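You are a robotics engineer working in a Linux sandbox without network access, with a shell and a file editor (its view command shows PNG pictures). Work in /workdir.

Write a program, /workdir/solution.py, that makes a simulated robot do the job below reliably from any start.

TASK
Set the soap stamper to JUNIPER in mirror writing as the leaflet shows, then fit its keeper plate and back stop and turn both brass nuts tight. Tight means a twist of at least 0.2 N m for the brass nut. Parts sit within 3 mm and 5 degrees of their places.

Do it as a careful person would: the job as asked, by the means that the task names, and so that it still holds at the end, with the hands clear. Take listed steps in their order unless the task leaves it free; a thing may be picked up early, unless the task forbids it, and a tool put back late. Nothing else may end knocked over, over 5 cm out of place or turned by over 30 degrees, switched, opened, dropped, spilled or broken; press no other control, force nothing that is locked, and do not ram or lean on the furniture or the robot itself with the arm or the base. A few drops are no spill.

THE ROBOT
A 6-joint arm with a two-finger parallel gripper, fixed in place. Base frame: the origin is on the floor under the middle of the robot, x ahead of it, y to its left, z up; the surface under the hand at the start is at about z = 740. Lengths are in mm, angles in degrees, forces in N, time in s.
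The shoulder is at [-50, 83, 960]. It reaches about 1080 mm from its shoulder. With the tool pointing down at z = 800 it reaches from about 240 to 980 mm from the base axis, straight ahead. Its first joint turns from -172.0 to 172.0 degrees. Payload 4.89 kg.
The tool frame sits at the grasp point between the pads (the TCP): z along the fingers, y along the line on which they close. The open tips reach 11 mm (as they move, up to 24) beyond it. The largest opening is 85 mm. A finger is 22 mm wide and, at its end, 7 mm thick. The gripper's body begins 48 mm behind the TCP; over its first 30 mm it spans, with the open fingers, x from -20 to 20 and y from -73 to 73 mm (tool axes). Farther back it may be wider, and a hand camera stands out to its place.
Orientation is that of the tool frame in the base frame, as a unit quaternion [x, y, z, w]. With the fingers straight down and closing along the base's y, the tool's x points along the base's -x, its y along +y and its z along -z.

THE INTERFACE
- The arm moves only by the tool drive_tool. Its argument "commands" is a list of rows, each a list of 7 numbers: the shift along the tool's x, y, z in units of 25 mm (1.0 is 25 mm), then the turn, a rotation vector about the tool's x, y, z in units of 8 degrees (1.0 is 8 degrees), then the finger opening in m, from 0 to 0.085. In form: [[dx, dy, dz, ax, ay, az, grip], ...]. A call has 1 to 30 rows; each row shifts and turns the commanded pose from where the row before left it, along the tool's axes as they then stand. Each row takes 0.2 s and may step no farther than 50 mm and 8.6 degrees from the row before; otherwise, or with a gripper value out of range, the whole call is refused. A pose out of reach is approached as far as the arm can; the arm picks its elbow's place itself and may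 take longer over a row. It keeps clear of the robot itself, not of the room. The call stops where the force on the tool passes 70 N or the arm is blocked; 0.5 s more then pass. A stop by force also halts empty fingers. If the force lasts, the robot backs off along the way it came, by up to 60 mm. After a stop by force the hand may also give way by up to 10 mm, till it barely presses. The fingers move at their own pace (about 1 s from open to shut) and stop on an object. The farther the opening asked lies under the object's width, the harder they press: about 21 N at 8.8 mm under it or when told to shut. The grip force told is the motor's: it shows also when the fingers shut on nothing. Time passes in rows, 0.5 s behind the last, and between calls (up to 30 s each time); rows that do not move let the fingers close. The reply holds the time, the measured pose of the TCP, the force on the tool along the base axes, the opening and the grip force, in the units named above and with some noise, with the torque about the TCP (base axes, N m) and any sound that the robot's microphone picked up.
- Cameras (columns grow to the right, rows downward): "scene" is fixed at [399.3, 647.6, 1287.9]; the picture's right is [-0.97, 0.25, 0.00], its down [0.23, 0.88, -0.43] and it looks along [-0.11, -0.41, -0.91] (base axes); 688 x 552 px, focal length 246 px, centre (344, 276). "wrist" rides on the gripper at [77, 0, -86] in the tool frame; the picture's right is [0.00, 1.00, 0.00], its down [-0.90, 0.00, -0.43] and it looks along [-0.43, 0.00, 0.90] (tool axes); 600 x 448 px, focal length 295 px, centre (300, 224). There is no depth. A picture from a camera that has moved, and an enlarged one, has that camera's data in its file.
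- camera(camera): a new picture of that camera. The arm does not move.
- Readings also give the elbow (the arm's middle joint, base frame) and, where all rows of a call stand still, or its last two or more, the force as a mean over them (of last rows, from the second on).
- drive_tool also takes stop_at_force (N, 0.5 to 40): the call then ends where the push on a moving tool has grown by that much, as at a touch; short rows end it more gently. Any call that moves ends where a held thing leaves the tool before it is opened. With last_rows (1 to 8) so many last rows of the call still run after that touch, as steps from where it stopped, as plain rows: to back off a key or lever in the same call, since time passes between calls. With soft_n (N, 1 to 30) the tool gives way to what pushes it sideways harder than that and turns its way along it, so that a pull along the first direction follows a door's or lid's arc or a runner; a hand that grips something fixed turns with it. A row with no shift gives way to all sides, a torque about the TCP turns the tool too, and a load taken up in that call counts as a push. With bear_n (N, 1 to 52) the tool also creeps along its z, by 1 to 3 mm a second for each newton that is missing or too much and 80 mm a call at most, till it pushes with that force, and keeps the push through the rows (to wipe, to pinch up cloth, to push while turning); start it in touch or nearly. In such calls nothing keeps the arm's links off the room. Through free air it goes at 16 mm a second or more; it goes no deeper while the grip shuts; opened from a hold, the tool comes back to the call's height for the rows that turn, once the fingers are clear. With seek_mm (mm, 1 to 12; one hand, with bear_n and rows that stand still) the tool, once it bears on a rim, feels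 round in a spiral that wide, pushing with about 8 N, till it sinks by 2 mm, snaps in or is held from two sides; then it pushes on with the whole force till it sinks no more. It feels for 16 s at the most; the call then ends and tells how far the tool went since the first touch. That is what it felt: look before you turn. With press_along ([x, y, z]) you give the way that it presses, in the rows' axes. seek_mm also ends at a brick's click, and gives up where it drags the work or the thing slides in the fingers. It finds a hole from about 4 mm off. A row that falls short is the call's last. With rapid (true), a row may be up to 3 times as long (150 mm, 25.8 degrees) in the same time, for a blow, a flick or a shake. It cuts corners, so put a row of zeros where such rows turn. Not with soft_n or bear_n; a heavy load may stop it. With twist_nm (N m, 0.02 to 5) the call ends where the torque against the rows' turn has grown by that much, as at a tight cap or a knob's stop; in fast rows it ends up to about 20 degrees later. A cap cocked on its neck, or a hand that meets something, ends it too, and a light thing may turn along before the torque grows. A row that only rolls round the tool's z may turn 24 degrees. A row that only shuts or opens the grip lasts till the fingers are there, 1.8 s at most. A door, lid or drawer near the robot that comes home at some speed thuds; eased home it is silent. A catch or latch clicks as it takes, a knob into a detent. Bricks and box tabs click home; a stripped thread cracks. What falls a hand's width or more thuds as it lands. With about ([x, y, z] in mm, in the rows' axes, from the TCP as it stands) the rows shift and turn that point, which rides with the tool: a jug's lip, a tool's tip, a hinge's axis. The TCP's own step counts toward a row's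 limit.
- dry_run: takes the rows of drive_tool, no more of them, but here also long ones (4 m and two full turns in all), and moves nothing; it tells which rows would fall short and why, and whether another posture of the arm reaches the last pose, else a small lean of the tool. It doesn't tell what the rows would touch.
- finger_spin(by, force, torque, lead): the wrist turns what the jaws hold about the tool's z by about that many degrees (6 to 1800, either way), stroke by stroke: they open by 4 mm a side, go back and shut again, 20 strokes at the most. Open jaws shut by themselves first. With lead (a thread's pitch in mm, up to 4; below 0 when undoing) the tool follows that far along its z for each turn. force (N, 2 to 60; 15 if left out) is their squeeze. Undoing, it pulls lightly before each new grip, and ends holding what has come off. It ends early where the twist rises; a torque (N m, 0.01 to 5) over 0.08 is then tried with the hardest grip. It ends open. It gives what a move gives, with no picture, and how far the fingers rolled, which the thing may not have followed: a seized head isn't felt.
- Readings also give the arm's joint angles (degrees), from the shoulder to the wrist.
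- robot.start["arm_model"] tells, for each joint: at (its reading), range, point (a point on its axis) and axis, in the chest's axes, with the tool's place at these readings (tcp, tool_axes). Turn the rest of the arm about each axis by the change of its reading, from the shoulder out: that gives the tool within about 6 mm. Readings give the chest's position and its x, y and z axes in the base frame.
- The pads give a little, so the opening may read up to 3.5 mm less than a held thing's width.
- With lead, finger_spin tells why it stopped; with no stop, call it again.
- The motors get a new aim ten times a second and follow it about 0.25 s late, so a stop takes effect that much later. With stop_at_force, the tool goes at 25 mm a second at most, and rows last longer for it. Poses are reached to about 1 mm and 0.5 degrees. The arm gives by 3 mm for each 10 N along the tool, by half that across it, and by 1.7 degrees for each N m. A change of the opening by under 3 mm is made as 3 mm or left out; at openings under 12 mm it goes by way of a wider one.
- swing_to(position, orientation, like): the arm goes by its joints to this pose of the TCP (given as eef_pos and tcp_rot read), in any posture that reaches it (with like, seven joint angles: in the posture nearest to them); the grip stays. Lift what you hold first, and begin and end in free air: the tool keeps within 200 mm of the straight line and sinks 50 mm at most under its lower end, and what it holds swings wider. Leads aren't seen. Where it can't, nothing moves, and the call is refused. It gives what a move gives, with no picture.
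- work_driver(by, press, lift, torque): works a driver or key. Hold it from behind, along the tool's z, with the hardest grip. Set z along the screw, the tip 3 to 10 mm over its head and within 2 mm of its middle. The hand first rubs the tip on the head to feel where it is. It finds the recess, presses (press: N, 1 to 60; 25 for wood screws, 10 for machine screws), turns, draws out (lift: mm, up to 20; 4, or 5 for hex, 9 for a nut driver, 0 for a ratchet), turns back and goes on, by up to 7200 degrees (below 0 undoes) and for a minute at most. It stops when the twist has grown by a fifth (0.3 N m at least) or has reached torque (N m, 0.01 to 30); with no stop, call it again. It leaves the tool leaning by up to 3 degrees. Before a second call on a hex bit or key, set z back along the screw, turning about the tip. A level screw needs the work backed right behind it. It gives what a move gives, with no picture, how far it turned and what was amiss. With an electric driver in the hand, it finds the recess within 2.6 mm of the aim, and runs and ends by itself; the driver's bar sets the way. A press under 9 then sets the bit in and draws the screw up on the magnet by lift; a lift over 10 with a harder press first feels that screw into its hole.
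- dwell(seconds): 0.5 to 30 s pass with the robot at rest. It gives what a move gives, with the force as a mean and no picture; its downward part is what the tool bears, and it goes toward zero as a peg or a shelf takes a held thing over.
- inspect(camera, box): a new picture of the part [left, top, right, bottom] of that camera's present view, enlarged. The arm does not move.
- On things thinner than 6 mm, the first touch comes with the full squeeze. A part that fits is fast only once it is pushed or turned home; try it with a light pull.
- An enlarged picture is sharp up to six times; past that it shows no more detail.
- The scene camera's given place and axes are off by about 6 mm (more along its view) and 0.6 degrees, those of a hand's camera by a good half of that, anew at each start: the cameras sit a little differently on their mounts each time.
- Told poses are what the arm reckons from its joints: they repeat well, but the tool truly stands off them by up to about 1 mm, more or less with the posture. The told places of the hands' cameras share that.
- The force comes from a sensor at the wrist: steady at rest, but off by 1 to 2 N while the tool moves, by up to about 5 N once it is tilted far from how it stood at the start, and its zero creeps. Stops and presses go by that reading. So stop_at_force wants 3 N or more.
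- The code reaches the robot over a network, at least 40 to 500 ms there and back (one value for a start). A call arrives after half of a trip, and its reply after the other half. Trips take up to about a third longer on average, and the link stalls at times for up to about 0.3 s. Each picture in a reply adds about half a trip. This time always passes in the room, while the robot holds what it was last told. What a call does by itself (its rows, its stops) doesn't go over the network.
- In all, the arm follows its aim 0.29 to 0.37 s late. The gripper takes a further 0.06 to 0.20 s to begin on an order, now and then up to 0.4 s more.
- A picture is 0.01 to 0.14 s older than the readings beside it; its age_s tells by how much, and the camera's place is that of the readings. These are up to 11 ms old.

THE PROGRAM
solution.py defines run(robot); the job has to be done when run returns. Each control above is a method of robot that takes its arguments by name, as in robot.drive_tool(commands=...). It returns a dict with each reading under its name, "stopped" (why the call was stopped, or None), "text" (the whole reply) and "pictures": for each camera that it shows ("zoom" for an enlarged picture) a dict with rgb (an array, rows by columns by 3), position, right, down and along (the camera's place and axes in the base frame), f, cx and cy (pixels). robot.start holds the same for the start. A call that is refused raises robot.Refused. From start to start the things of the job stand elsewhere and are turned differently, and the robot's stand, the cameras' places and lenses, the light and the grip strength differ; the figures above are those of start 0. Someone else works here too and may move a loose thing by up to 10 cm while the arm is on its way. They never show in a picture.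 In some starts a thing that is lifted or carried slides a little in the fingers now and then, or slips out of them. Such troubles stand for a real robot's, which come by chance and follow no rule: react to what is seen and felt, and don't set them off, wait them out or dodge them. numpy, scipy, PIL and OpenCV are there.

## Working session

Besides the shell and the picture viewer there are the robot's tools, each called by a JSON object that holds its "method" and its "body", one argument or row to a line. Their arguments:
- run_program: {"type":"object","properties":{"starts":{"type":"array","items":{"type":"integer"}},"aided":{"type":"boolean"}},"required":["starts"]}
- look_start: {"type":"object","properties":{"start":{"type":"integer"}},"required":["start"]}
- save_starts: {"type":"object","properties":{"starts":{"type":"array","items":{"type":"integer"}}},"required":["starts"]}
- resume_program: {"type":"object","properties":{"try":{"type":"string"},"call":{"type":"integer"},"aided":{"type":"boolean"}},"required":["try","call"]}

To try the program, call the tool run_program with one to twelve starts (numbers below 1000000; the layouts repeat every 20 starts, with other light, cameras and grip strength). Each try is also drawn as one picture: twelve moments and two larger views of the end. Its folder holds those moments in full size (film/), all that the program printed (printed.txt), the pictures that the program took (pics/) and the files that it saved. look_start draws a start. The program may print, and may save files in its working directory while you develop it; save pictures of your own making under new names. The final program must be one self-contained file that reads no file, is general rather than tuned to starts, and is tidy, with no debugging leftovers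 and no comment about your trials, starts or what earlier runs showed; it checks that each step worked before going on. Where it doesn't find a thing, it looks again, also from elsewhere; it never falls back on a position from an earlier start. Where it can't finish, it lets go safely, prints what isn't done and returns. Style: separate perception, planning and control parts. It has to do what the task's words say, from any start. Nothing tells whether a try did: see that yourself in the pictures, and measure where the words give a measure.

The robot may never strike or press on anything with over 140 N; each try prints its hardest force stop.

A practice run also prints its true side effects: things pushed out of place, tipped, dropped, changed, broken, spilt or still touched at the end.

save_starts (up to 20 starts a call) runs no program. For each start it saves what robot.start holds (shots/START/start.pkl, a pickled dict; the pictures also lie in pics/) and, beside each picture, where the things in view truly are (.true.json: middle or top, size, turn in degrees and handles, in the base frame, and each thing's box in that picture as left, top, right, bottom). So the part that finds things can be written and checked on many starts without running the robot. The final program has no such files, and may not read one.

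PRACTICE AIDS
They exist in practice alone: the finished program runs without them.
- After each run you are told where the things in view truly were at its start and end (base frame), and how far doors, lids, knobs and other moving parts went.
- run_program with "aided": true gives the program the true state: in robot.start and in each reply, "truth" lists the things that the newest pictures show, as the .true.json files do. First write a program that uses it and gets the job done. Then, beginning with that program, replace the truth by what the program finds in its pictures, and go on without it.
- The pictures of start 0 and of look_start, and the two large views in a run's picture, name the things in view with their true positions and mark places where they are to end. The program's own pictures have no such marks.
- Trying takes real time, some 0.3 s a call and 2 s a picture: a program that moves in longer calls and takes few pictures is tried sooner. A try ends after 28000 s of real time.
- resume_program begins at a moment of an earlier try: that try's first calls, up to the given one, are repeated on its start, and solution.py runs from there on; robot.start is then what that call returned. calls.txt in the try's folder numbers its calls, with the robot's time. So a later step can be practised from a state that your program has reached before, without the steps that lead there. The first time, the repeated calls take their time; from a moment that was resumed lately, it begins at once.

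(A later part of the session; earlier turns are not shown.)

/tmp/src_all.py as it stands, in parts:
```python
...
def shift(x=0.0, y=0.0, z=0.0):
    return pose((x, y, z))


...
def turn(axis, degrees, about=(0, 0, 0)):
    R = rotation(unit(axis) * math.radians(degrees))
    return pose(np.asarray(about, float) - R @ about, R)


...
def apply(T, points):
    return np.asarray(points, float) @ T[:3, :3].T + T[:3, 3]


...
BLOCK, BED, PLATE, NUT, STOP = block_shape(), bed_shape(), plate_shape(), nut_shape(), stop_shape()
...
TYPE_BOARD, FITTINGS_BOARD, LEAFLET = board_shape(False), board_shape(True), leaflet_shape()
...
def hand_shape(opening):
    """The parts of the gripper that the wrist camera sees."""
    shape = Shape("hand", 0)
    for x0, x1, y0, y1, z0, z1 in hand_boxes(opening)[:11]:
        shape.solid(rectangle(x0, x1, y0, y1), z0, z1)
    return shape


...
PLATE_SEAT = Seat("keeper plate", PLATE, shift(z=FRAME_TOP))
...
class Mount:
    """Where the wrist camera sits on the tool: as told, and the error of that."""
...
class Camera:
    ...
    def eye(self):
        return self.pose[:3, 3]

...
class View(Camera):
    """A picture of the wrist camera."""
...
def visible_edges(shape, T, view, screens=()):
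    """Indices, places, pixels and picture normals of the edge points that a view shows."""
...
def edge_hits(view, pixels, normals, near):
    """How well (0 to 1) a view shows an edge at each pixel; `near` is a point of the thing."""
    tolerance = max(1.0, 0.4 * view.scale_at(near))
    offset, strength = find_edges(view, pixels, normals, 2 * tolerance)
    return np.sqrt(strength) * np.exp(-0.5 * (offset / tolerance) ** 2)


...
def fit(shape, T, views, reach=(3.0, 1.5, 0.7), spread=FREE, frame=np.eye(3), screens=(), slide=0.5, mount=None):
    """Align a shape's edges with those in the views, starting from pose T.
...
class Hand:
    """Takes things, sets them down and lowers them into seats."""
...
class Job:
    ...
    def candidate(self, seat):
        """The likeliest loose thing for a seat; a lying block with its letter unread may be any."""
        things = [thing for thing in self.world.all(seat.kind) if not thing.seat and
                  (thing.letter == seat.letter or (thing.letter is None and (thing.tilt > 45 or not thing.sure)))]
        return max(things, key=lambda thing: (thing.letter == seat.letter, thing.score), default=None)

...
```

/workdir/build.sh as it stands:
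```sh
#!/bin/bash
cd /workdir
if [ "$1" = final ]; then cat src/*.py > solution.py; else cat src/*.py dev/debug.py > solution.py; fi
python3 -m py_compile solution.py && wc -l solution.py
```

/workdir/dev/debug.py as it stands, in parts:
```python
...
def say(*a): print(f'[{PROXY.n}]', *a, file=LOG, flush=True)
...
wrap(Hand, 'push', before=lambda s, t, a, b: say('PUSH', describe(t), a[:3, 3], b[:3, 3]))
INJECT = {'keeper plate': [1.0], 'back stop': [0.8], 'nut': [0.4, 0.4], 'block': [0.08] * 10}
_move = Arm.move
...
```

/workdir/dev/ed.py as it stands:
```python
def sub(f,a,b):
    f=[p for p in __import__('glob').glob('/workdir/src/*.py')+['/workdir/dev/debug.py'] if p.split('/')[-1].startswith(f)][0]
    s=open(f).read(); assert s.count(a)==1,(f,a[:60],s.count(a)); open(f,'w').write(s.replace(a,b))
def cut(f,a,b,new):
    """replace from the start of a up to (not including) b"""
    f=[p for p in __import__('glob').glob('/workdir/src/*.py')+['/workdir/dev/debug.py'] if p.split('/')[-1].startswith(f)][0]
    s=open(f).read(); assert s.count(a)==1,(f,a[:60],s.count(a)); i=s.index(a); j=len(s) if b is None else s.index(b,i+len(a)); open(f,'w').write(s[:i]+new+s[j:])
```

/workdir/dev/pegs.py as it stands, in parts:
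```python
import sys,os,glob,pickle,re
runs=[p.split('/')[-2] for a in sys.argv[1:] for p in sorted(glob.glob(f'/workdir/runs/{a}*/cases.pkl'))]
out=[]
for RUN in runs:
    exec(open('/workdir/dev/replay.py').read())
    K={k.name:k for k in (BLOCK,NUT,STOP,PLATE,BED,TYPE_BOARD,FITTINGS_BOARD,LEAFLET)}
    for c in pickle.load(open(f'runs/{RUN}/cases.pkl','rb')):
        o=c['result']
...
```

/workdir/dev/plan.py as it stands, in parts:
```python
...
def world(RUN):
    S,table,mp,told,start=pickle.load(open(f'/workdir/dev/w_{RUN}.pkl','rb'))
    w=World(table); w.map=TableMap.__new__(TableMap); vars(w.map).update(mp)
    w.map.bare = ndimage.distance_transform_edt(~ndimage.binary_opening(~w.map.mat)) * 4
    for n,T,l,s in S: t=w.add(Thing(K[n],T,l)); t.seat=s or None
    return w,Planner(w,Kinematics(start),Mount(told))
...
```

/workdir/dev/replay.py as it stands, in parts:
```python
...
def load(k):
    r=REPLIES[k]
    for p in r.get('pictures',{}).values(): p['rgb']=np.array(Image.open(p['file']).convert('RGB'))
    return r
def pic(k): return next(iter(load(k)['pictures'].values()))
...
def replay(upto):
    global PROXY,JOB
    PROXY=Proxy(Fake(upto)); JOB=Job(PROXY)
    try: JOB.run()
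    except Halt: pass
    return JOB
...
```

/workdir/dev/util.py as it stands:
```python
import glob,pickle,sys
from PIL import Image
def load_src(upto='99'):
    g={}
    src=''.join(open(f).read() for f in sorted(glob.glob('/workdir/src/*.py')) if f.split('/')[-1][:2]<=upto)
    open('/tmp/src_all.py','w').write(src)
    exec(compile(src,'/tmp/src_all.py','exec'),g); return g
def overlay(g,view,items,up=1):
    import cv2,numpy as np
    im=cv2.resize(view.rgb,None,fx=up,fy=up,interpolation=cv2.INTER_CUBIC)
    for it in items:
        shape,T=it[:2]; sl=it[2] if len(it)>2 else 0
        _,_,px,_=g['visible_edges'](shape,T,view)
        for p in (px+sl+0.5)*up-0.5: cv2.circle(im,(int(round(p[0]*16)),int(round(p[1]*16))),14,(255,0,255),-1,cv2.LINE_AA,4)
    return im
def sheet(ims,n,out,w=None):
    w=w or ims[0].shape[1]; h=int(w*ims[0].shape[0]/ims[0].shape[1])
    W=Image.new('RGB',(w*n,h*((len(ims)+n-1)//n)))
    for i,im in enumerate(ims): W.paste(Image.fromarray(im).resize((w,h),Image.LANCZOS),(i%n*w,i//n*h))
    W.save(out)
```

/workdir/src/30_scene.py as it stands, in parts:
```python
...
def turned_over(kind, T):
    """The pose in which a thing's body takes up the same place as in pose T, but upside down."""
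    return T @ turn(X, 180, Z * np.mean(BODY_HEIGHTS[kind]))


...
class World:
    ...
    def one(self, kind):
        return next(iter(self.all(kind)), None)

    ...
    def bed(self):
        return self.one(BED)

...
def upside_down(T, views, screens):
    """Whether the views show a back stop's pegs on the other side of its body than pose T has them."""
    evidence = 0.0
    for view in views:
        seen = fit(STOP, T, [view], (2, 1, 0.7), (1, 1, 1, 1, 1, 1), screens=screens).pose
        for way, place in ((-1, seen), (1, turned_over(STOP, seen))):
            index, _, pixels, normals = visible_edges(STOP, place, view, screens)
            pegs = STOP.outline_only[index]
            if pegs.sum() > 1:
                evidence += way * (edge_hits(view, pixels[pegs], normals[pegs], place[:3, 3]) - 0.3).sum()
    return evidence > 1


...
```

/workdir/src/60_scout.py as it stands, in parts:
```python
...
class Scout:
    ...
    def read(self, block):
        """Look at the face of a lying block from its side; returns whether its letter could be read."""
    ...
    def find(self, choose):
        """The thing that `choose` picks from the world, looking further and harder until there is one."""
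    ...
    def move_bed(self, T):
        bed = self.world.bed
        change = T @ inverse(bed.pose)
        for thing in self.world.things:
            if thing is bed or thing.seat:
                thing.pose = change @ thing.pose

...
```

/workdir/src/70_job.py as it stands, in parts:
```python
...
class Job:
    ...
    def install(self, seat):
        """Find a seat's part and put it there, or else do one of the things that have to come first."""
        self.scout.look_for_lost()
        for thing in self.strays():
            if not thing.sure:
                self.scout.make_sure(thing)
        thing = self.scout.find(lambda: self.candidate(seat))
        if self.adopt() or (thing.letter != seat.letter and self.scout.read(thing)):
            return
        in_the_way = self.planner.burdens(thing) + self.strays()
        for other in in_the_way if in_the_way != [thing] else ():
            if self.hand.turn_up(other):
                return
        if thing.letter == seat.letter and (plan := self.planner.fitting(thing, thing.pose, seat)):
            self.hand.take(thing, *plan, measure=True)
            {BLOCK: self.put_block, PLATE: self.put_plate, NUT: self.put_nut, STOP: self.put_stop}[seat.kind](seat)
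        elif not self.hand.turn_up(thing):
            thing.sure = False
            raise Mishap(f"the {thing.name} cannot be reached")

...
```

```bash
cd /workdir && cat > dev/pegs2.py <<'EOF'
import sys,os,glob,pickle,re
runs=[p.split('/')[-2] for a in sys.argv[1:] for p in sorted(glob.glob(f'/workdir/runs/{a}*/cases.pkl'))]
def ev(T,views,screens):
    evidence = 0.0
    for view in views:
        seen = fit(STOP, T, [view], (2, 1, 0.7), (1, 1, 1, 1, 1, 1), screens=screens).pose
        for way, place in ((-1, seen), (1, turned_over(STOP, seen))):
            index, _, pixels, normals = visible_edges(STOP, place, view, screens)
            pegs = STOP.outline_only[index]
            if pegs.sum() > 1:
                evidence += way * (edge_hits(view, pixels[pegs], normals[pegs], place[:3, 3]) - 0.3).sum()
    return round(evidence,1)
for RUN in runs:
    exec(open('/workdir/dev/replay.py').read())
    K={k.name:k for k in (BLOCK,NUT,STOP,PLATE,BED,TYPE_BOARD,FITTINGS_BOARD,LEAFLET)}
    out=[]
    for c in pickle.load(open(f'runs/{RUN}/cases.pkl','rb')):
        o=c['result']
        if not o or o[0]!='back stop' or not c['truth'] or len(c['calls'])<2: continue
        tr=[x for x in c['truth'] if 'back stop' in x['name']]
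        if not tr: continue
        Ts=[o[1],turned_over(STOP,o[1])]
        d=[np.linalg.norm(apply(T,STOP.middle)-tr[0]['centre']) for T in Ts]
        if min(d)>3.5: continue
        m=Mount(c['told']); m.error=c['error']
        screens=[(K[n],T) for n,T,l in c['things'] if n!='leaflet']
        vs=[View(pic(k),m,[(hand_shape(g),np.eye(4))]) for k,g in zip(c['calls'],c['gaps'])]
        out.append(f"{'' if d[0]<d[1] else 'WRONG'}t{tr[0]['tilt']}:{ev(Ts[int(d[0]>d[1])],vs,screens)}")
    _print(RUN,*out)
EOF
python3 dev/pegs2.py 020 021
```

```text
020_start65 t0:-13.9
020_start71 t0:-14.6
020_start73 t0:-13.7
020_start75 t0:-13.0
020_start77 t0:-13.8
020_start78 t0:-13.5
020_start80 t0:-13.8
020_start81 t0:-13.3
020_start84 t0:-13.4
020_start87 t0:-13.2 t0:-13.5
020_start90 t62:-17.3
020_start92 t90:-27.4 t90:-22.0
021_start100 t0:-12.9 t0:-14.0
021_start102 t0:-14.1 t127:-17.7 t90:-30.0 t90:-12.6
021_start103 t0:-13.4 t0:-14.2
021_start106 t0:-15.5
021_start108 t0:-14.1 t90:-26.1 t90:-24.4 t90:-14.4
021_start109 t0:-13.6 t85:-25.3 t90:-21.6
021_start110 t62:-13.5 t62:-10.2 t90:-25.1 t90:-19.9 t0:-13.2
021_start111 t0:-13.4 t90:-27.7 WRONGt90:-15.8
021_start114 t0:-15.4
021_start116 t0:-16.0 t90:-25.1 t90:-23.4 t90:-15.7
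021_start119 t0:-13.9 t90:-15.9 t90:-18.4
021_start130 t63:-11.8 t63:-13.0 t90:-29.4 t90:-14.1
```

```bash
cd /workdir && cat dev/l.sh; grep -n "Mishap" runs/021_start130/log.txt | head; grep -n Mishap runs/021_start110/log.txt runs/021_start106/log.txt runs/021_start109/log.txt
```

```text
#!/bin/bash
# compact log view: l.sh RUN [from] [to]
awk -v a=${2:-0} -v b=${3:-99999} '{ if (match($0,/\[[0-9]+\]/)) n=substr($0,RSTART+1,RLENGTH-2)+0; if (n>=a && n<=b) print }' /workdir/runs/$1/log.txt | sed -e "s/drive_tool {'stop_at_force': \([0-9]*\)}/feel\1/" -e 's/: the force on the tool ch[a-z ]*//' -e 's/  */ /g' -e 's/ Tz=[-0-9.]* p=.*gap=/ gap=/' | grep -v 'feel[57] stop= ' | cut -c1-${W:-150}
38:>>> [107] Mishap: the fingers missed the block J
190:>>> [335] Mishap: the row leaves no room for the last block
238:>>> [399] Mishap: the fingers met something at the keeper plate
256:>>> [452] Mishap: the back stop slipped from the fingers
267:>>> [476] Mishap: the keeper plate slipped from the fingers
277:>>> [496] Mishap: the keeper plate slipped from the fingers
304:>>> [540] Mishap: the nut slipped from the fingers
314:>>> [558] Mishap: the nut slipped from the fingers
runs/021_start110/log.txt:103:>>> [203] Mishap: the block N slipped from the fingers
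runs/021_start110/log.txt:224:>>> [378] Mishap: the back stop slipped from the fingers
runs/021_start110/log.txt:238:>>> [408] Mishap: the keeper plate slipped from the fingers
runs/021_start110/log.txt:336:>>> [579] Mishap: the back stop did not go in
runs/021_start106/log.txt:56:>>> [123] Mishap: the fingers missed the block U
runs/021_start106/log.txt:193:>>> [313] Mishap: the keeper plate slipped from the fingers
runs/021_start106/log.txt:239:>>> [512] Mishap: the nut slipped from the fingers
runs/021_start106/log.txt:250:>>> [541] Mishap: the nut slipped from the fingers
runs/021_start109/log.txt:60:>>> [126] Mishap: the block U slipped from the fingers
runs/021_start109/log.txt:114:>>> [227] Mishap: the block N slipped from the fingers
runs/021_start109/log.txt:216:>>> [373] Mishap: the block R slipped from the fingers
runs/021_start109/log.txt:245:>>> [415] Mishap: the keeper plate slipped from the fingers
runs/021_start109/log.txt:270:>>> [458] Mishap: the nut slipped from the fingers
runs/021_start109/log.txt:273:>>> [459] Mishap: a move was stopped: stopped in row 1: the held thing left the tool; the commanded pose is now the measured one
runs/021_start109/log.txt:283:>>> [487] Mishap: the nut slipped from the fingers
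runs/021_start109/log.txt:337:>>> [588] Mishap: the nut slipped from the fingers
runs/021_start109/log.txt:382:>>> [666] Mishap: the back stop slipped from the fingers
```

```bash
cd /workdir && dev/l.sh 021_start130 95 125; echo ...; dev/l.sh 021_start130 290 410; echo ======; dev/l.sh 021_start110 560 600; echo =====; dev/l.sh 021_start106 112 140; echo ====; dev/l.sh 021_start109 450 490
```

```text
[99] leaflet [965.6 132.4 838.5] tilt 64 s0.94 ~soap stam d=[ 40.61 7.39 -34.46] tilt 0 dyaw 0.4 sure
[99] bed [604.1 226.5 761.6] tilt 0 s0.00 ~stamp bed d=[ 1.1 -0.46 -0.39] tilt 0 dyaw 0.4 
[99] keeper plate [650.6 -49.9 763.4] tilt 0 s0.47 ~keeper pl d=[-9.45 0.09 -0.62] tilt 0 dyaw -180.0 
[99] type board [699.9 490.4 743.9] tilt 0 s0.89 ~type boar d=[-0.08 0.4 -0.13] tilt 0 dyaw 180.0 sure
[99] fittings board [700.4 -49.6 749.9] tilt 0 s0.69 ~fittings d=[ 0.38 0.41 -0.05] tilt 0 dyaw -0.0 sure
[99] dismissed 28
[99] TAKE block J [650.6 631.9 746.5] tilt 90 s0.78 ~letter j d=[ 0.64 -0.1 -0.46] tilt 90 dyaw 98.0 lean 24 w24.0 o40.0 cpu 73
[101] track block J [650.8 631.9 746.7] tilt 90 s0.84 ~letter j d=[ 0.78 -0.14 -0.3 ] tilt 90 dyaw 110.2 
[107] lose block J [650.8 631.9 746.7] tilt 90 s0.84 ~letter p d=[ 13.78 57.86 -16.3 ] tilt 0 dyaw -112.8
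>>> [107] Mishap: the fingers missed the block J
[108] look_over [651. 632. 740.] (180, 1)
[112] glance block [562.7 670.2 746.4] tilt 90 s0.77 ~letter j d=[ 0.73 0.16 -0.57] tilt 90 dyaw -79.3 
...
[291] track block P [637.5 573.9 762.2] tilt 0 s0.87 ~letter p d=[ 0.48 -0.13 -0.83] tilt 0 dyaw -0.4 
[296] load [-0.82 -0.29 0. ] [-0. 0.2 -0. ] s0.87 d=[ 1.08 -0.28 -0.61] tilt 0 dyaw 0.4
[301] load [ 0. -0.01 0.1 ] [-0. 0.1 0. ] s0.90 d=[ 0.46 0.72 -1.02] tilt 1 dyaw 0.4
[302] bed True [603.89 226.62 739.72] -81.58 s0.83
[304] feel6 stop= F=[-0.7, 0.4, -0.1] gap=18.0
[304] at [-16.77 -0.33 36.54] r[-0.1 -0.2 -0. ]
[305] at [-16.97 -0.3 32.34] r[-0.1 -0.2 -0. ]
[306] at [-15.71 0.72 29.44] r[-0.1 -0.2 -0. ]
[307] at [-16.86 -0.22 15.04] r[-0.1 -0.2 -0. ]
[308] feel5 stop=row 6F=[-1.7, 1.8, -0.1] gap=18.0
[308] at [-14.35 -0.08 14.92] r[ 0. 0.1 -0. ]
[311] bed True [603.8 226.41 739.75] -81.54 s0.84
[312] track block P [602.3 240.3 767.3] tilt 0 s0.91 ~letter p d=[ 0.35 0.26 -0.72] tilt 0 dyaw -0.4 [-13.92 0.61 14.04] r[0. 0. 0.1]
[312] TAKE block E [742.2 521.7 761.7] tilt 0 s0.84 ~letter e d=[ 1.17 0.72 -1.34] tilt 0 dyaw 0.6 lean 0 w18.0 o34.0 cpu 95
[314] track block E [741.7 520.6 761.8] tilt 0 s0.91 ~letter e d=[ 0.69 -0.39 -1.24] tilt 0 dyaw 0.8 
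[319] load [-0.54 -0.28 -0.01] [0. 0.9 0.1] s0.88 d=[ 1.24 -0.43 -1.28] tilt 0 dyaw -0.4
[324] load [ 0.01 -0. 0.05] [-0. 0.1 0. ] s0.90 d=[ 0.66 0.84 -1.06] tilt 1 dyaw -0.4
[325] bed True [603.83 226.55 739.7 ] -81.60 s0.85
[327] feel6 stop= F=[-1.2, 0.2, 0.4] gap=18.0
[327] at [-31.27 -0.17 36.39] r[ 0. -0.2 -0.3]
[328] at [-30.04 0.66 31.49] r[ 0. -0.2 -0.3]
[329] at [-30.08 -0.25 29.79] r[ 0. -0.2 -0.3]
[330] at [-29.99 -0.27 15.39] r[ 0. -0.2 -0.3]
[331] feel5 stop=row 5F=[-1.4, 2.5, 0.3] gap=18.0
[331] at [-28.56 -0.24 15.36] r[ 0.1 0.2 -0.3]
[334] bed True [603.69 226.37 739.85] -81.57 s0.84
[335] track block E [599.8 254.7 767.4] tilt 0 s0.88 ~letter e d=[ 0.81 -0.31 -0.62] tilt 0 dyaw 0.4 [-28.58 0.33 14.02] r[0. 0. 2.]
>>> [335] Mishap: the row leaves no room for the last block
[336] TAKE block E [599.8 254.7 767.4] tilt 0 s0.88 ~letter e d=[ 0.81 -0.31 -0.62] tilt 0 dyaw 0.4 lean 0 w18.0 o34.0 cpu 96
[338] track block E [600.1 254.9 767.4] tilt 0 s0.88 ~letter e d=[ 1.07 -0.15 -0.56] tilt 0 dyaw 0.6 
[343] load [ 0.2 -0.27 0. ] [-0. -0.2 0.1] s0.67 d=[ 1.13 -1.34 -0.61] tilt 0 dyaw 0.4
[348] load [-0.03 -0.04 -1.91] [0. 0. 0.] s0.84 d=[ 0.35 -0.95 1.76] tilt 0 dyaw 0.5
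[349] bed True [603.87 226.79 739.81] -81.64 s0.85
[351] feel6 stop= F=[-1.4, 0.3, -0.1] gap=18.0
[351] at [-30.33 0.12 36.47] r[-0.4 0.2 0.1]
[352] at [-30.35 0.02 31.77] r[-0.4 0.2 0.1]
[353] at [-30.44 0.14 29.67] r[-0.4 0.2 0.1]
[354] at [-29.67 -0.08 16.16] r[-0.4 0.2 0.1]
[355] at [-27.17 0.1 15.96] r[-0.3 0.3 0.1]
[358] bed True [603.89 226.54 739.76] -81.57 s0.87
[359] track block E [600.2 253.9 767.3] tilt 0 s0.86 ~letter e d=[ 0.17 -0.1 -0.72] tilt 0 dyaw 0.3 [-27.6 0.35 14.03] r[ 0. 0. -0.1]
[359] TAKE block R [611.5 477.7 753.1] tilt 0 s0.84 ~letter r d=[ 0.47 0.71 -0.86] tilt 0 dyaw 0.1 lean 0 w18.0 o34.0 cpu 96
[361] track block R [611.8 477.4 753.2] tilt 0 s0.90 ~letter r d=[ 0.78 0.45 -0.83] tilt 0 dyaw -0.1 
[366] load [-0.76 -0.34 -0. ] [-0. 0.3 -0. ] s0.88 d=[ 0.76 0.52 -1. ] tilt 0 dyaw 0.0
[371] load [-0.01 0.04 0.03] [-0. 0. 0.] s0.87 d=[ 0.81 -0.14 -0.84] tilt 1 dyaw -0.3
[372] bed True [603.84 226.55 739.73] -81.67 s0.83
[374] feel6 stop= F=[-1.2, 0.4, 0.1] gap=18.0
[374] at [-43.67 -0.07 35.92] r[-0. 0.1 -0.2]
[375] at [-42.36 0.65 32.12] r[-0. 0.1 -0.2]
[376] at [-42.19 -0.29 29.22] r[-0. 0.1 -0.2]
[377] feel7 stop=row 6F=[-0.9, 0.4, -0.5] gap=18.0
[377] at [-42.35 0.04 25.72] r[-0. 0.1 -0.2]
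[378] at [-42.57 0.07 15.32] r[ 0.1 0.1 -0.2]
[381] bed True [603.81 226.42 739.81] -81.63 s0.86
[382] track block R [598.2 267.9 767.3] tilt 0 s0.90 ~letter r d=[ 0.24 -0.12 -0.65] tilt 0 dyaw 0.1 [-41.83 0.54 14.04] r[ 0. 0. -0.2]
[384] bed True [604.14 226.48 739.62] -81.64 s0.80
[387] bed True [604.28 226.53 739.67] -81.63 s0.91
[388] row doubtful [] [ 42.82 28.66 14.71 0.83 -13.19 -27.25 -41.66]
[393] examine [651. -50. 763.] -> keeper plate [660.5 -49.9 762.9] tilt 0 s0.89 ~keeper pl d=[ 0.55 0.09 -1.08] tilt 0 dyaw 179.8
[393] TAKE keeper plate [660.5 -49.9 762.9] tilt 0 s0.89 ~keeper pl d=[ 0.55 0.09 -1.08] tilt 0 dyaw 179.8 lean 0 w44.0 o60.0 cpu 103
[395] track keeper plate [659.7 -49.3 762.9] tilt 0 s0.76 ~keeper pl d=[-0.32 0.74 -1.08] tilt 0 dyaw -180.0 
[398] feel7 stop=row 5F=[0.3, 0.3, 1.4] gap=60.0
[399] lose keeper plate [659.7 -49.3 762.9] tilt 0 s0.76 ~keeper pl d=[ 1.68 0.74 -1.08] tilt 0 dyaw -180.0
>>> [399] Mishap: the fingers met something at the keeper plate
[400] look_over [660. -49. 740.] (180, 1)
[406] examine [664. -53. 755.] -> keeper plate [659.3 -49.7 763.2] tilt 0 s0.85 ~keeper pl d=[ 1.33 0.33 -0.84] tilt 0 dyaw 179.8
[410] glance back stop [713. -33.3 754.9] tilt 90 s0.54 ~back stop d=[ 8.97 -1.27 -8.09] tilt 63 dyaw -180.0 
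======
[560] examine [485. -47. 785.] -> back stop [485.9 -47.7 784.4] tilt 90 s0.76 ~back stop d=[-1.09 0.33 -0.63] tilt 90 dyaw 138.6
[560] TAKE back stop [485.9 -47.7 784.4] tilt 90 s0.76 ~back stop d=[-1.09 0.33 -0.63] tilt 90 dyaw 138.6 lean 52 w14.0 o30.0 cpu 195
[562] track back stop [486.8 -48.1 784.3] tilt 90 s0.93 ~back stop d=[-0.23 -0.13 -0.65] tilt 90 dyaw -33.8 
[567] load [0.35 0.34 0.42] [ 0.5 -0.1 -0.2] s0.87 d=[-0.13 -0.26 -1.29] tilt 90 dyaw 62.2
[572] load [-1.87 -0.23 -2.39] [-0.2 -0.1 -0.3] s0.51 d=[-3.62 14.46 -3.86] tilt 0 dyaw -179.3
[573] bed True [602. 227.08 739.87] -81.55 s0.88
[575] feel8 stop= F=[2.3, -1.1, 1.4] gap=14.1
[575] at [-0.11 37.37 18.29] r[0.4 0.3 0.3]
[576] feel8 stop= F=[2.6, -1.4, 1.2] gap=14.1
[576] at [ 0.48 37.29 15.49] r[0.4 0.3 0.3]
[577] feel8 stop=row 7F=[2.5, -1.4, 1.9] gap=14.1
[577] at [ 0.25 36.77 10.13] r[ 0.3 -0.3 0.2]
[578] feel8 stop=row 4F=[2.2, -1.6, 2.2] gap=14.1
[578] at [ 0.12 36.78 10.12] r[ 0.3 -0.3 0.3]
[579] drive_tool {'bear_n': 10, 'seek_mm': 2.5} stop= F=[4.9, -1.2, 8.3] gap=14.1
[579] the tool went since the first touch: [1.0, -1.4, 0.0]
[579] at [ 1.28 37.61 10.08] r[ 0.5 -0.1 -0.7]
>>> [579] Mishap: the back stop did not go in
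[580] SET [414. 240. 740.] lean 38
[585] feel3 stop= F=[2.5, 2.0, 3.8] gap=14.1
[588] glance back stop [401.2 231.3 764.6] tilt 0 s0.89 ~back stop d=[-1.8 -0.71 -0.38] tilt 0 dyaw -0.5 
[592] examine [401. 231. 765.] -> back stop [402.1 231.7 764.1] tilt 0 s0.79 ~back stop d=[-0.86 -0.26 -0.85] tilt 0 dyaw -0.6
[592] TAKE back stop [402.1 231.7 764.1] tilt 0 s0.79 ~back stop d=[-0.86 -0.26 -0.85] tilt 0 dyaw -0.6 lean 0 w14.0 o30.0 cpu 200
[594] track back stop [402.1 231.9 764.2] tilt 0 s0.88 ~back stop d=[-0.86 -0.11 -0.8 ] tilt 0 dyaw -0.6 
[599] load [ 0.23 0.44 -0. ] [ 0.1 -0. 0. ] s0.79 d=[-1.43 0.75 -0.67] tilt 1 dyaw -0.4
=====
[114] bed True [561.65 152.72 739.73] 162.89 s0.88
[115] track block J [521.3 165.2 767.3] tilt 0 s0.82 ~letter j d=[ 0.3 0.19 -0.67] tilt 0 dyaw 0.7 [42.22 -0.04 14.11] r[ 0. 0. -0.2]
[115] TAKE block U [612.4 527. 753.2] tilt 0 s0.86 ~letter u d=[-0.63 0.05 -0.84] tilt 0 dyaw -0.2 lean 0 w18.0 o34.0 cpu 55
[117] track block U [612.8 527.3 753.2] tilt 0 s0.88 ~letter u d=[-0.21 0.28 -0.8 ] tilt 0 dyaw 0.2 
[123] lose block U [612.8 527.3 753.2] tilt 0 s0.88 ~letter p d=[-47.21 25.28 -9.8 ] tilt 0 dyaw 131.2
>>> [123] Mishap: the fingers missed the block U
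[124] look_over [613. 527. 740.] (180, 1)
[127] glance block U [677.5 542. 753.2] tilt 0 s0.83 ~letter u d=[-0.46 0.03 -0.79] tilt 0 dyaw 0.9 sure
[135] TAKE block U [677.5 542. 753.2] tilt 0 s0.83 ~letter u d=[-0.46 0.03 -0.79] tilt 0 dyaw 0.9 lean 0 w18.0 o34.0 cpu 60
[137] track block U [677.4 542.4 753.3] tilt 0 s0.85 ~letter u d=[-0.63 0.45 -0.74] tilt 0 dyaw 0.7 
====
[450] track nut [640. 45.5 757.8] tilt 0 s0.82 ~brass nut d=[-0.01 -1.49 -0.22] tilt 0 dyaw -84.5 
[455] load [-0.14 -0.29 -0.01] [-0. -0. -0.] s0.71 d=[ 0.42 -0.92 -1.64] tilt 0 dyaw -84.6
[458] drive_tool {} stop=row 8: the held thing left the too F=[0.0, -0.3, 0.4] gap=13.1
>>> [458] Mishap: the nut slipped from the fingers
[458] lose nut [629.2 152. 798.9] tilt 0 s0.71 ~brass nut d=[-1.82 39.02 49.89] tilt 180 dyaw 103.6
[459] drive_tool {} stop=row 1: the held thing left the too F=[-0.3, -0.3, 0.2] gap=13.1
>>> [459] Mishap: a move was stopped: stopped in row 1: the held thing left the tool; the commanded pose is now the measured one
[460] look_over [629. 152. 740.] (180, 1)
[463] glance nut [630.6 111. 749.2] tilt 180 s0.83 ~brass nut d=[-0.4 -1.98 0.23] tilt 180 dyaw 85.2 
[475] examine [631. 111. 749.] -> nut [630.8 111.2 749.2] tilt 180 s0.86 ~brass nut d=[-0.22 -1.81 0.22] tilt 180 dyaw 20.3
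[475] TAKE nut [ 601.9 -181.9 749.2] tilt 0 s0.87 ~brass nut d=[-1.06 -1.86 -0.78] tilt 3 dyaw -60.6 lean 0 w25.4 o41.4 cpu 82
[477] track nut [ 602.7 -181.8 749.2] tilt 0 s0.80 ~brass nut d=[-0.28 -1.79 -0.75] tilt 3 dyaw -66.2 
[482] load [-0.06 -0.44 -0.01] [-0. 0.1 0. ] s0.82 d=[-0.11 -1.45 -0.89] tilt 3 dyaw -66.3
[487] DROPPED nut [613.8 197.7 822.7] tilt 0 s0.82 ~brass nut d=[ 0.78 -1.25 -0.34] tilt 2 dyaw -70.8
>>> [487] Mishap: the nut slipped from the fingers
[487] lose nut [613.8 197.7 822.7] tilt 0 s0.82 ~brass nut d=[ 0.78 -1.25 -0.34] tilt 2 dyaw -70.8
[488] look_over [614. 198. 740.] (180, 1)
```

```bash
cd /workdir && cat > /tmp/e2.py <<'EOF'
exec(open('/workdir/dev/ed.py').read())
sub('70','''        thing = self.scout.find(lambda: self.candidate(seat))
''','''        if seat is PLATE_SEAT:      # the back stop may be leaning on the plate
            self.scout.find(lambda: self.world.one(STOP))
        thing = self.scout.find(lambda: self.candidate(seat))
''')
sub('debug','''INJECT = {'keeper plate': [1.0], 'back stop': [0.8], 'nut': [0.4, 0.4], 'block': [0.08] * 10}''','''INJECT = {'back stop': [0.7]}
FAULTS = {'bed': 3, 'flip': 1, 'stopflip': 1}
def _faulty_take(s, thing, T, grasp, measure=False):
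    w = s.world
    _take(s, thing, T, grasp, measure)
    if measure and FAULTS.get('bed') and RNG.random() < 0.2:
        FAULTS['bed'] -= 1
        a, d = RNG.uniform(0, 360), RNG.uniform(8, 100)
        s.scout.move_bed(shift(d * math.cos(a), d * math.sin(a)) @ turn(Z, RNG.uniform(-20, 20), w.bed.middle) @ w.bed.pose); say('FAULT bed', round(d))
    if measure and FAULTS.get('flip') and thing.letter in tuple('JUPER') and RNG.random() < 0.15:
        FAULTS['flip'] -= 1
        s.arm.hold = s.arm.hold @ turn(Z, 180); thing.pose = thing.pose @ turn(Z, 180); say('FAULT flip', thing.name)
_take = Hand.take; Hand.take = _faulty_take
_upside = upside_down
def upside_down(T, views, screens):
    r = _upside(T, views, screens)
    if len(views) > 1 and FAULTS.get('stopflip') and abs(T[2, 2]) < 0.3:
        FAULTS['stopflip'] -= 1; say('FAULT stopflip'); return not r
    return r''')
EOF
python3 /tmp/e2.py && ./build.sh
```

```text
2433 solution.py
```

{"method": "run_program", "body": {
  "starts": [140,141,143,145,147,150,152,154],
  "aided": true
}}

```text
start 140: the program ran to its end; ended at 119 s after 81 calls; force stops 0; side effects: none; picture: runs/022_start140/film.png
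truly, at the start (base frame, mm): stamp bed middle [616.0, 338.0, 762.0], turned -46.0 degrees; letter j block middle [545.0, 698.0, 752.0], turned -108.0 degrees; letter u block middle [645.0, 695.0, 763.0], turned 47.0 degrees; letter n block middle [685.0, 498.0, 763.0], turned -90.0 degrees; letter i block middle [626.0, 547.0, 763.0], turned -170.0 degrees; letter p block middle [563.0, 732.0, 754.0], turned 64.0 degrees; letter e block middle [585.0, 592.0, 763.0], turned 77.0 degrees; letter r block middle [548.0, 631.0, 752.0], turned -88.0 degrees; keeper plate middle [611.0, 44.0, 764.0], turned -90.0 degrees; back stop middle [691.0, 44.0, 776.0], turned -90.0 degrees; brass nut middle [691.0, 141.0, 758.0], turned 90.0 degrees; brass nut middle [678.0, -41.0, 758.0], turned -119.0 degrees; fittings board middle [651.0, 44.0, 750.0], turned -90.0 degrees; soap stamper leaflet middle [865.0, 309.0, 873.0], turned -86.0 degrees; face cloth middle [611.0, -257.0, 760.0], its own corners [[631.0, -183.0, 745.0], [555.0, -246.0, 743.0], [589.0, -400.0, 743.0], [707.0, -196.0, 745.0]], 35% lying open; letter a block middle [615.0, 498.0, 763.0], turned -90.0 degrees
truly, at the end (base frame, mm): stamp bed middle [616.0, 338.0, 762.0], turned -46.0 degrees; letter j block middle [545.0, 698.0, 752.0], turned -108.0 degrees; letter u block middle [645.0, 695.0, 763.0], turned 47.0 degrees; letter n block middle [685.0, 498.0, 763.0], turned -90.0 degrees; letter i block middle [626.0, 547.0, 763.0], turned -170.0 degrees; letter p block middle [563.0, 732.0, 754.0], turned 64.0 degrees; letter e block middle [585.0, 592.0, 763.0], turned 77.0 degrees; letter r block middle [548.0, 631.0, 752.0], turned -88.0 degrees; keeper plate middle [611.0, 44.0, 764.0],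 turned -90.0 degrees; back stop middle [691.0, 44.0, 776.0], turned -90.0 degrees; brass nut middle [691.0, 141.0, 758.0], turned 90.0 degrees; brass nut middle [678.0, -41.0, 758.0], turned -119.0 degrees; letter l block middle [615.0, 636.0, 763.0], turned -90.0 degrees; letter t block middle [685.0, 590.0, 763.0], turned -90.0 degrees; type board middle [650.0, 590.0, 744.0], turned -90.0 degrees; letter a block middle [615.0, 498.0, 763.0], turned -90.0 degrees
    ~~~~~^^^^^^^^^^^^^^^^^^^^^^^^^^^^^
  File "solution.py", line 2355, in g
    if before: before(self, *a, **k)
               ~~~~~~^^^^^^^^^^^^^^^
TypeError: <lambda>() takes 4 positional arguments but 5 were given

start 141: the program ran to its end; ended at 180 s after 86 calls; force stops 0; side effects: none; picture: runs/022_start141/film.png
truly, at the start (base frame, mm): stamp bed middle [554.0, 161.0, 762.0], turned -122.0 degrees; letter j block middle [539.0, 385.0, 763.0], turned 152.0 degrees; letter u block middle [562.0, 555.0, 763.0], turned 98.0 degrees; letter n block middle [635.0, 348.0, 763.0], turned -90.0 degrees; letter i block middle [592.0, 422.0, 763.0], turned 131.0 degrees; letter p block middle [511.0, 546.0, 754.0], turned -129.0 degrees; letter e block middle [619.0, 494.0, 763.0], turned -24.0 degrees; letter r block middle [508.0, 326.0, 747.0], turned -70.0 degrees; keeper plate middle [560.0, -100.0, 764.0], turned -90.0 degrees; back stop middle [640.0, -100.0, 776.0], turned -90.0 degrees; brass nut middle [618.0, -175.0, 758.0], turned -146.0 degrees; brass nut middle [595.0, -233.0, 749.0], turned -73.0 degrees; letter a block middle [565.0, 348.0, 763.0], turned -90.0 degrees; letter l block middle [565.0, 486.0, 763.0], turned -90.0 degrees; type board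 middle [600.0, 440.0, 744.0], turned -90.0 degrees; letter t block middle [635.0, 440.0, 763.0], turned -90.0 degrees
truly, at the end (base frame, mm): stamp bed middle [554.0, 161.0, 762.0], turned -122.0 degrees; letter j block middle [539.0, 385.0, 763.0], turned 152.0 degrees; letter u block middle [562.0, 555.0, 763.0], turned 98.0 degrees; letter n block middle [635.0, 348.0, 763.0], turned -90.0 degrees; letter i block middle [592.0, 422.0, 763.0], turned 131.0 degrees; letter p block middle [511.0, 546.0, 754.0], turned -129.0 degrees; letter e block middle [619.0, 494.0, 763.0], turned -24.0 degrees; letter r block middle [508.0, 326.0, 747.0], turned -70.0 degrees; keeper plate middle [560.0, -100.0, 764.0], turned -90.0 degrees; back stop middle [640.0, -100.0, 776.0], turned -90.0 degrees; brass nut middle [618.0, -175.0, 758.0], turned -146.0 degrees; brass nut middle [595.0, -233.0, 749.0], turned -73.0 degrees; letter l block middle [565.0, 486.0, 763.0], turned -90.0 degrees; letter t block middle [635.0, 440.0, 763.0], turned -90.0 degrees; type board middle [600.0, 440.0, 744.0], turned -90.0 degrees; letter a block middle [565.0, 348.0, 763.0], turned -90.0 degrees
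    ~~~~~^^^^^^^^^^^^^^^^^^^^^^^^^^^^^
  File "solution.py", line 2355, in g
    if before: before(self, *a, **k)
               ~~~~~~^^^^^^^^^^^^^^^
TypeError: <lambda>() takes 4 positional arguments but 5 were given

start 143: the program ran to its end; ended at 146 s after 95 calls; force stops 0; side effects: none; picture: runs/022_start143/film.png
truly, at the start (base frame, mm): stamp bed middle [614.0, 139.0, 762.0], turned 18.0 degrees; letter j block middle [632.0, 529.0, 754.0], turned 104.0 degrees; letter u block middle [589.0, 475.0, 763.0], turned -162.0 degrees; letter n block middle [664.0, 347.0, 763.0], turned 25.0 degrees; letter i block middle [671.0, 423.0, 763.0], turned 161.0 degrees; letter p block middle [585.0, 387.0, 763.0], turned -82.0 degrees; letter e block middle [676.0, 472.0, 763.0], turned 153.0 degrees; letter r block middle [566.0, 332.0, 754.0], turned -76.0 degrees; keeper plate middle [590.0, -131.0, 764.0], turned -95.0 degrees; back stop middle [670.0, -138.0, 776.0], turned -95.0 degrees; brass nut middle [635.0, -231.0, 758.0], turned -85.0 degrees; brass nut middle [650.0, -292.0, 749.0], turned -18.0 degrees; fittings board middle [630.0, -135.0, 750.0], turned -95.0 degrees; soap stamper leaflet middle [876.0, 97.0, 873.0], turned -90.0 degrees
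truly, at the end (base frame, mm): stamp bed middle [614.0, 139.0, 762.0], turned 18.0 degrees; letter j block middle [632.0, 529.0, 754.0], turned 104.0 degrees; letter u block middle [589.0, 475.0, 763.0], turned -162.0 degrees; letter n block middle [664.0, 347.0, 763.0], turned 25.0 degrees; letter i block middle [671.0, 423.0, 763.0], turned 161.0 degrees; letter p block middle [585.0, 387.0, 763.0], turned -82.0 degrees; letter e block middle [676.0, 472.0, 763.0], turned 153.0 degrees; letter r block middle [566.0, 332.0, 754.0], turned -76.0 degrees; keeper plate middle [590.0, -131.0, 764.0], turned -95.0 degrees; back stop middle [670.0, -138.0, 776.0], turned -95.0 degrees; brass nut middle [635.0, -231.0, 758.0], turned -85.0 degrees; brass nut middle [650.0, -292.0, 749.0], turned -18.0 degrees; letter l block middle [615.0, 436.0, 763.0], turned -90.0 degrees; letter t block middle [685.0, 390.0, 763.0], turned -90.0 degrees; type board middle [650.0, 390.0, 744.0], turned -90.0 degrees; letter a block middle [615.0, 298.0, 763.0], turned -90.0 degrees
    ~~~~~^^^^^^^^^^^^^^^^^^^^^^^^^^^^^
  File "solution.py", line 2355, in g
    if before: before(self, *a, **k)
               ~~~~~~^^^^^^^^^^^^^^^
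TypeError: <lambda>() takes 4 positional arguments but 5 were given

start 145: the program ran to its end; ended at 117 s after 71 calls; force stops 0; side effects: none; picture: runs/022_start145/film.png
truly, at the start (base frame, mm): stamp bed middle [573.0, 153.0, 762.0], turned -143.0 degrees; letter j block middle [659.0, 373.0, 763.0], turned -99.0 degrees; letter u block middle [660.0, 546.0, 763.0], turned -59.0 degrees; letter n block middle [671.0, 339.0, 763.0], turned -88.0 degrees; letter i block middle [646.0, 429.0, 763.0], turned 21.0 degrees; letter p block middle [564.0, 491.0, 747.0], turned 172.0 degrees; letter e block middle [768.0, 514.0, 754.0], turned 76.0 degrees; letter r block middle [560.0, 366.0, 747.0], turned 153.0 degrees; keeper plate middle [600.0, -105.0, 764.0], turned -101.0 degrees; back stop middle [679.0, -120.0, 776.0], turned -101.0 degrees; brass nut middle [697.0, -25.0, 758.0], turned 79.0 degrees; brass nut middle [637.0, -209.0, 758.0], turned -155.0 degrees; fittings board middle [639.0, -113.0, 750.0], turned -101.0 degrees; face cloth middle [611.0, -407.0, 760.0], its own corners [[631.0, -333.0, 745.0], [555.0, -396.0, 743.0], [589.0, -550.0, 743.0], [707.0, -346.0, 745.0]], 35% lying open; soap stamper leaflet middle [874.0, 107.0, 873.0], turned -95.0 degrees
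truly, at the end (base frame, mm): stamp bed middle [573.0, 153.0, 762.0], turned -143.0 degrees; letter j block middle [659.0, 373.0, 763.0], turned -99.0 degrees; letter u block middle [660.0, 546.0, 763.0], turned -59.0 degrees; letter n block middle [671.0, 339.0, 763.0], turned -88.0 degrees; letter i block middle [646.0, 429.0, 763.0], turned 21.0 degrees; letter p block middle [564.0, 491.0, 747.0], turned 172.0 degrees; letter e block middle [768.0, 514.0, 754.0], turned 76.0 degrees; letter r block middle [560.0, 366.0, 747.0], turned 153.0 degrees; keeper plate middle [600.0, -105.0, 764.0], turned -101.0 degrees; back stop middle [679.0, -120.0, 776.0], turned -101.0 degrees; brass nut middle [697.0, -25.0, 758.0], turned 79.0 degrees; brass nut middle [637.0, -209.0, 758.0], turned -155.0 degrees; letter l block middle [615.0, 486.0, 763.0], turned -90.0 degrees; letter t block middle [685.0, 440.0, 763.0], turned -90.0 degrees; type board middle [650.0, 440.0, 744.0], turned -90.0 degrees; letter a block middle [615.0, 348.0, 763.0], turned -90.0 degrees
    ~~~~~^^^^^^^^^^^^^^^^^^^^^^^^^^^^^
  File "solution.py", line 2355, in g
    if before: before(self, *a, **k)
               ~~~~~~^^^^^^^^^^^^^^^
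TypeError: <lambda>() takes 4 positional arguments but 5 were given

start 147: the program ran to its end; ended at 109 s after 67 calls; force stops 0; side effects: none; picture: runs/022_start147/film.png
truly, at the start (base frame, mm): stamp bed middle [703.0, 212.0, 762.0], turned 108.0 degrees; letter j block middle [705.0, 525.0, 763.0], turned -117.0 degrees; letter u block middle [615.0, 520.0, 754.0], turned -69.0 degrees; letter n block middle [749.0, 532.0, 763.0], turned -28.0 degrees; letter i block middle [716.0, 415.0, 763.0], turned 34.0 degrees; letter p block middle [682.0, 431.0, 763.0], turned -5.0 degrees; letter e block middle [637.0, 454.0, 763.0], turned -53.0 degrees; letter r block middle [686.0, 633.0, 754.0], turned -160.0 degrees; keeper plate middle [660.0, -50.0, 764.0], turned -90.0 degrees; back stop middle [709.0, -42.0, 774.0], turned -90.0 degrees; brass nut middle [740.0, 47.0, 758.0], turned 90.0 degrees; brass nut middle [641.0, -190.0, 749.0], turned -94.0 degrees
truly, at the end (base frame, mm): stamp bed middle [703.0, 212.0, 762.0], turned 108.0 degrees; letter j block middle [705.0, 525.0, 763.0], turned -117.0 degrees; letter u block middle [615.0, 520.0, 754.0], turned -69.0 degrees; letter n block middle [749.0, 532.0, 763.0], turned -28.0 degrees; letter i block middle [716.0, 415.0, 763.0], turned 34.0 degrees; letter p block middle [682.0, 431.0, 763.0], turned -5.0 degrees; letter e block middle [637.0, 454.0, 763.0], turned -53.0 degrees; letter r block middle [686.0, 633.0, 754.0], turned -160.0 degrees; keeper plate middle [660.0, -50.0, 764.0], turned -90.0 degrees; back stop middle [709.0, -42.0, 774.0], turned -90.0 degrees; brass nut middle [740.0, 47.0, 758.0], turned 90.0 degrees; brass nut middle [641.0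, -190.0, 749.0], turned -94.0 degrees; letter l block middle [665.0, 536.0, 763.0], turned -90.0 degrees; letter t block middle [735.0, 490.0, 763.0], turned -90.0 degrees; type board middle [700.0, 490.0, 744.0], turned -90.0 degrees; letter a block middle [665.0, 398.0, 763.0], turned -90.0 degrees
    ~~~~~^^^^^^^^^^^^^^^^^^^^^^^^^^^^^
  File "solution.py", line 2355, in g
    if before: before(self, *a, **k)
               ~~~~~~^^^^^^^^^^^^^^^
TypeError: <lambda>() takes 4 positional arguments but 5 were given

start 150: the program ran to its end; ended at 118 s after 76 calls; force stops 0; side effects: none; picture: runs/022_start150/film.png
truly, at the start (base frame, mm): stamp bed middle [603.0, 226.0, 762.0], turned -82.0 degrees; letter j block middle [650.0, 632.0, 747.0], turned -116.0 degrees; letter n block middle [743.0, 452.0, 763.0], turned 91.0 degrees; letter i block middle [602.0, 396.0, 752.0], turned 106.0 degrees; letter p block middle [637.0, 574.0, 763.0], turned 107.0 degrees; letter e block middle [741.0, 521.0, 763.0], turned 98.0 degrees; letter r block middle [611.0, 477.0, 754.0], turned -91.0 degrees; keeper plate middle [660.0, -50.0, 764.0], turned -90.0 degrees; back stop middle [705.0, -33.0, 763.0], turned 90.0 degrees; brass nut middle [740.0, 47.0, 758.0], turned 90.0 degrees; brass nut middle [709.0, -192.0, 749.0], turned 90.0 degrees; letter a block middle [665.0, 398.0, 763.0], turned -90.0 degrees; letter l block middle [665.0, 536.0, 763.0], turned -90.0 degrees; type board middle [700.0, 490.0, 744.0], turned -90.0 degrees; letter t block middle [735.0, 490.0, 763.0], turned -90.0 degrees
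truly, at the end (base frame, mm): stamp bed middle [603.0, 226.0, 762.0], turned -82.0 degrees; letter j block middle [650.0, 632.0, 747.0], turned -116.0 degrees; letter u block middle [766.0, 633.0, 747.0], turned 147.0 degrees; letter n block middle [743.0, 452.0, 763.0], turned 91.0 degrees; letter i block middle [602.0, 396.0, 752.0], turned 106.0 degrees; letter p block middle [637.0, 574.0, 763.0], turned 107.0 degrees; letter e block middle [741.0, 521.0, 763.0], turned 98.0 degrees; letter r block middle [611.0, 477.0, 754.0], turned -91.0 degrees; keeper plate middle [660.0, -50.0, 764.0], turned -90.0 degrees; back stop middle [705.0, -33.0, 763.0], turned 90.0 degrees; brass nut middle [740.0, 47.0, 758.0], turned 90.0 degrees; brass nut middle [709.0, -192.0, 749.0], turned 90.0 degrees; letter l block middle [665.0, 536.0, 763.0], turned -90.0 degrees; letter t block middle [735.0, 490.0, 763.0], turned -90.0 degrees; type board middle [700.0, 490.0, 744.0], turned -90.0 degrees; letter a block middle [665.0, 398.0, 763.0], turned -90.0 degrees
    ~~~~~^^^^^^^^^^^^^^^^^^^^^^^^^^^^^
  File "solution.py", line 2355, in g
    if before: before(self, *a, **k)
               ~~~~~~^^^^^^^^^^^^^^^
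TypeError: <lambda>() takes 4 positional arguments but 5 were given

start 152: the program ran to its end; ended at 169 s after 99 calls; force stops 0; side effects: none; picture: runs/022_start152/film.png
truly, at the start (base frame, mm): stamp bed middle [603.0, 279.0, 762.0], turned -14.0 degrees; letter j block middle [607.0, 554.0, 747.0], turned -123.0 degrees; letter u block middle [715.0, 736.0, 747.0], turned -132.0 degrees; letter n block middle [735.0, 498.0, 763.0], turned -90.0 degrees; letter i block middle [730.0, 674.0, 763.0], turned -114.0 degrees; letter p block middle [611.0, 720.0, 754.0], turned -50.0 degrees; letter e block middle [688.0, 574.0, 763.0], turned -83.0 degrees; letter r block middle [674.0, 671.0, 763.0], turned -16.0 degrees; keeper plate middle [660.0, 50.0, 764.0], turned -90.0 degrees; back stop middle [751.0, -25.0, 756.0], turned -178.0 degrees; brass nut middle [739.0, 132.0, 758.0], turned 46.0 degrees; brass nut middle [750.0, -96.0, 753.0], turned 7.0 degrees; fittings board middle [700.0, 50.0, 750.0], turned -90.0 degrees; soap stamper leaflet middle [941.0, 243.0, 873.0], turned -92.0 degrees
truly, at the end (base frame, mm): stamp bed middle [603.0, 279.0, 762.0], turned -14.0 degrees; letter j block middle [607.0, 554.0, 747.0], turned -123.0 degrees; letter u block middle [715.0, 736.0, 747.0], turned -132.0 degrees; letter n block middle [735.0, 498.0, 763.0], turned -90.0 degrees; letter i block middle [730.0, 674.0, 763.0], turned -114.0 degrees; letter p block middle [611.0, 720.0, 754.0], turned -50.0 degrees; letter e block middle [688.0, 574.0, 763.0], turned -83.0 degrees; letter r block middle [674.0, 671.0, 763.0], turned -16.0 degrees; keeper plate middle [660.0, 50.0, 764.0], turned -90.0 degrees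; back stop middle [751.0, -25.0, 756.0], turned -178.0 degrees; brass nut middle [739.0, 132.0, 758.0], turned 46.0 degrees; letter l block middle [665.0, 636.0, 763.0], turned -90.0 degrees; letter t block middle [735.0, 590.0, 763.0], turned -90.0 degrees; type board middle [700.0, 590.0, 744.0], turned -90.0 degrees; letter a block middle [665.0, 498.0, 763.0], turned -90.0 degrees
    ~~~~~^^^^^^^^^^^^^^^^^^^^^^^^^^^^^
  File "solution.py", line 2355, in g
    if before: before(self, *a, **k)
               ~~~~~~^^^^^^^^^^^^^^^
TypeError: <lambda>() takes 4 positional arguments but 5 were given

start 154: the program ran to its end; ended at 169 s after 81 calls; force stops 0; side effects: none; picture: runs/022_start154/film.png
truly, at the start (base frame, mm): stamp bed middle [545.0, 232.0, 762.0], turned 158.0 degrees; letter j block middle [500.0, 562.0, 747.0], turned -65.0 degrees; letter u block middle [554.0, 462.0, 763.0], turned -89.0 degrees; letter n block middle [541.0, 428.0, 763.0], turned 89.0 degrees; letter i block middle [596.0, 484.0, 763.0], turned -18.0 degrees; letter p block middle [633.0, 531.0, 763.0], turned -31.0 degrees; letter e block middle [510.0, 477.0, 757.0], turned 101.0 degrees; letter r block middle [545.0, 632.0, 754.0], turned 65.0 degrees; keeper plate middle [560.0, -50.0, 764.0], turned -90.0 degrees; back stop middle [641.0, -24.0, 776.0], turned 151.0 degrees; brass nut middle [640.0, 47.0, 758.0], turned 90.0 degrees; brass nut middle [491.0, -229.0, 749.0], turned -156.0 degrees; letter a block middle [562.0, 387.0, 763.0], turned -90.0 degrees; letter l block middle [561.0, 525.0, 763.0], turned -90.0 degrees
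truly, at the end (base frame, mm): stamp bed middle [545.0, 232.0, 762.0], turned 158.0 degrees; letter j block middle [500.0, 562.0, 747.0], turned -65.0 degrees; letter p block middle [633.0, 531.0, 763.0], turned -31.0 degrees; letter r block middle [545.0, 632.0, 754.0], turned 65.0 degrees; letter l block middle [561.0, 525.0, 763.0], turned -90.0 degrees; type board middle [597.0, 479.0, 744.0], turned -90.0 degrees; soap stamper leaflet middle [823.0, 345.0, 873.0], turned -101.0 degrees
    ~~~~~^^^^^^^^^^^^^^^^^^^^^^^^^^^^^
  File "solution.py", line 2355, in g
    if before: before(self, *a, **k)
               ~~~~~~^^^^^^^^^^^^^^^
TypeError: <lambda>() takes 4 positional arguments but 5 were given
```

```bash
cd /workdir && sed -i 's/    _take(s, thing, T, grasp, measure)/    _take(s, thing, T, grasp, measure=measure)/' dev/debug.py && ./build.sh && cat > /tmp/t.py <<'EOF'
RUN='021_start100'
exec(open('/workdir/dev/replay.py').read())
RNG=np.random.default_rng(1); INJECT.clear(); FAULTS.clear()
J=replay(140); _print([t.name for t in J.world.things if t.seat])
EOF
python3 /tmp/t.py | tail -3
```

```text
2433 solution.py
['block J']
```

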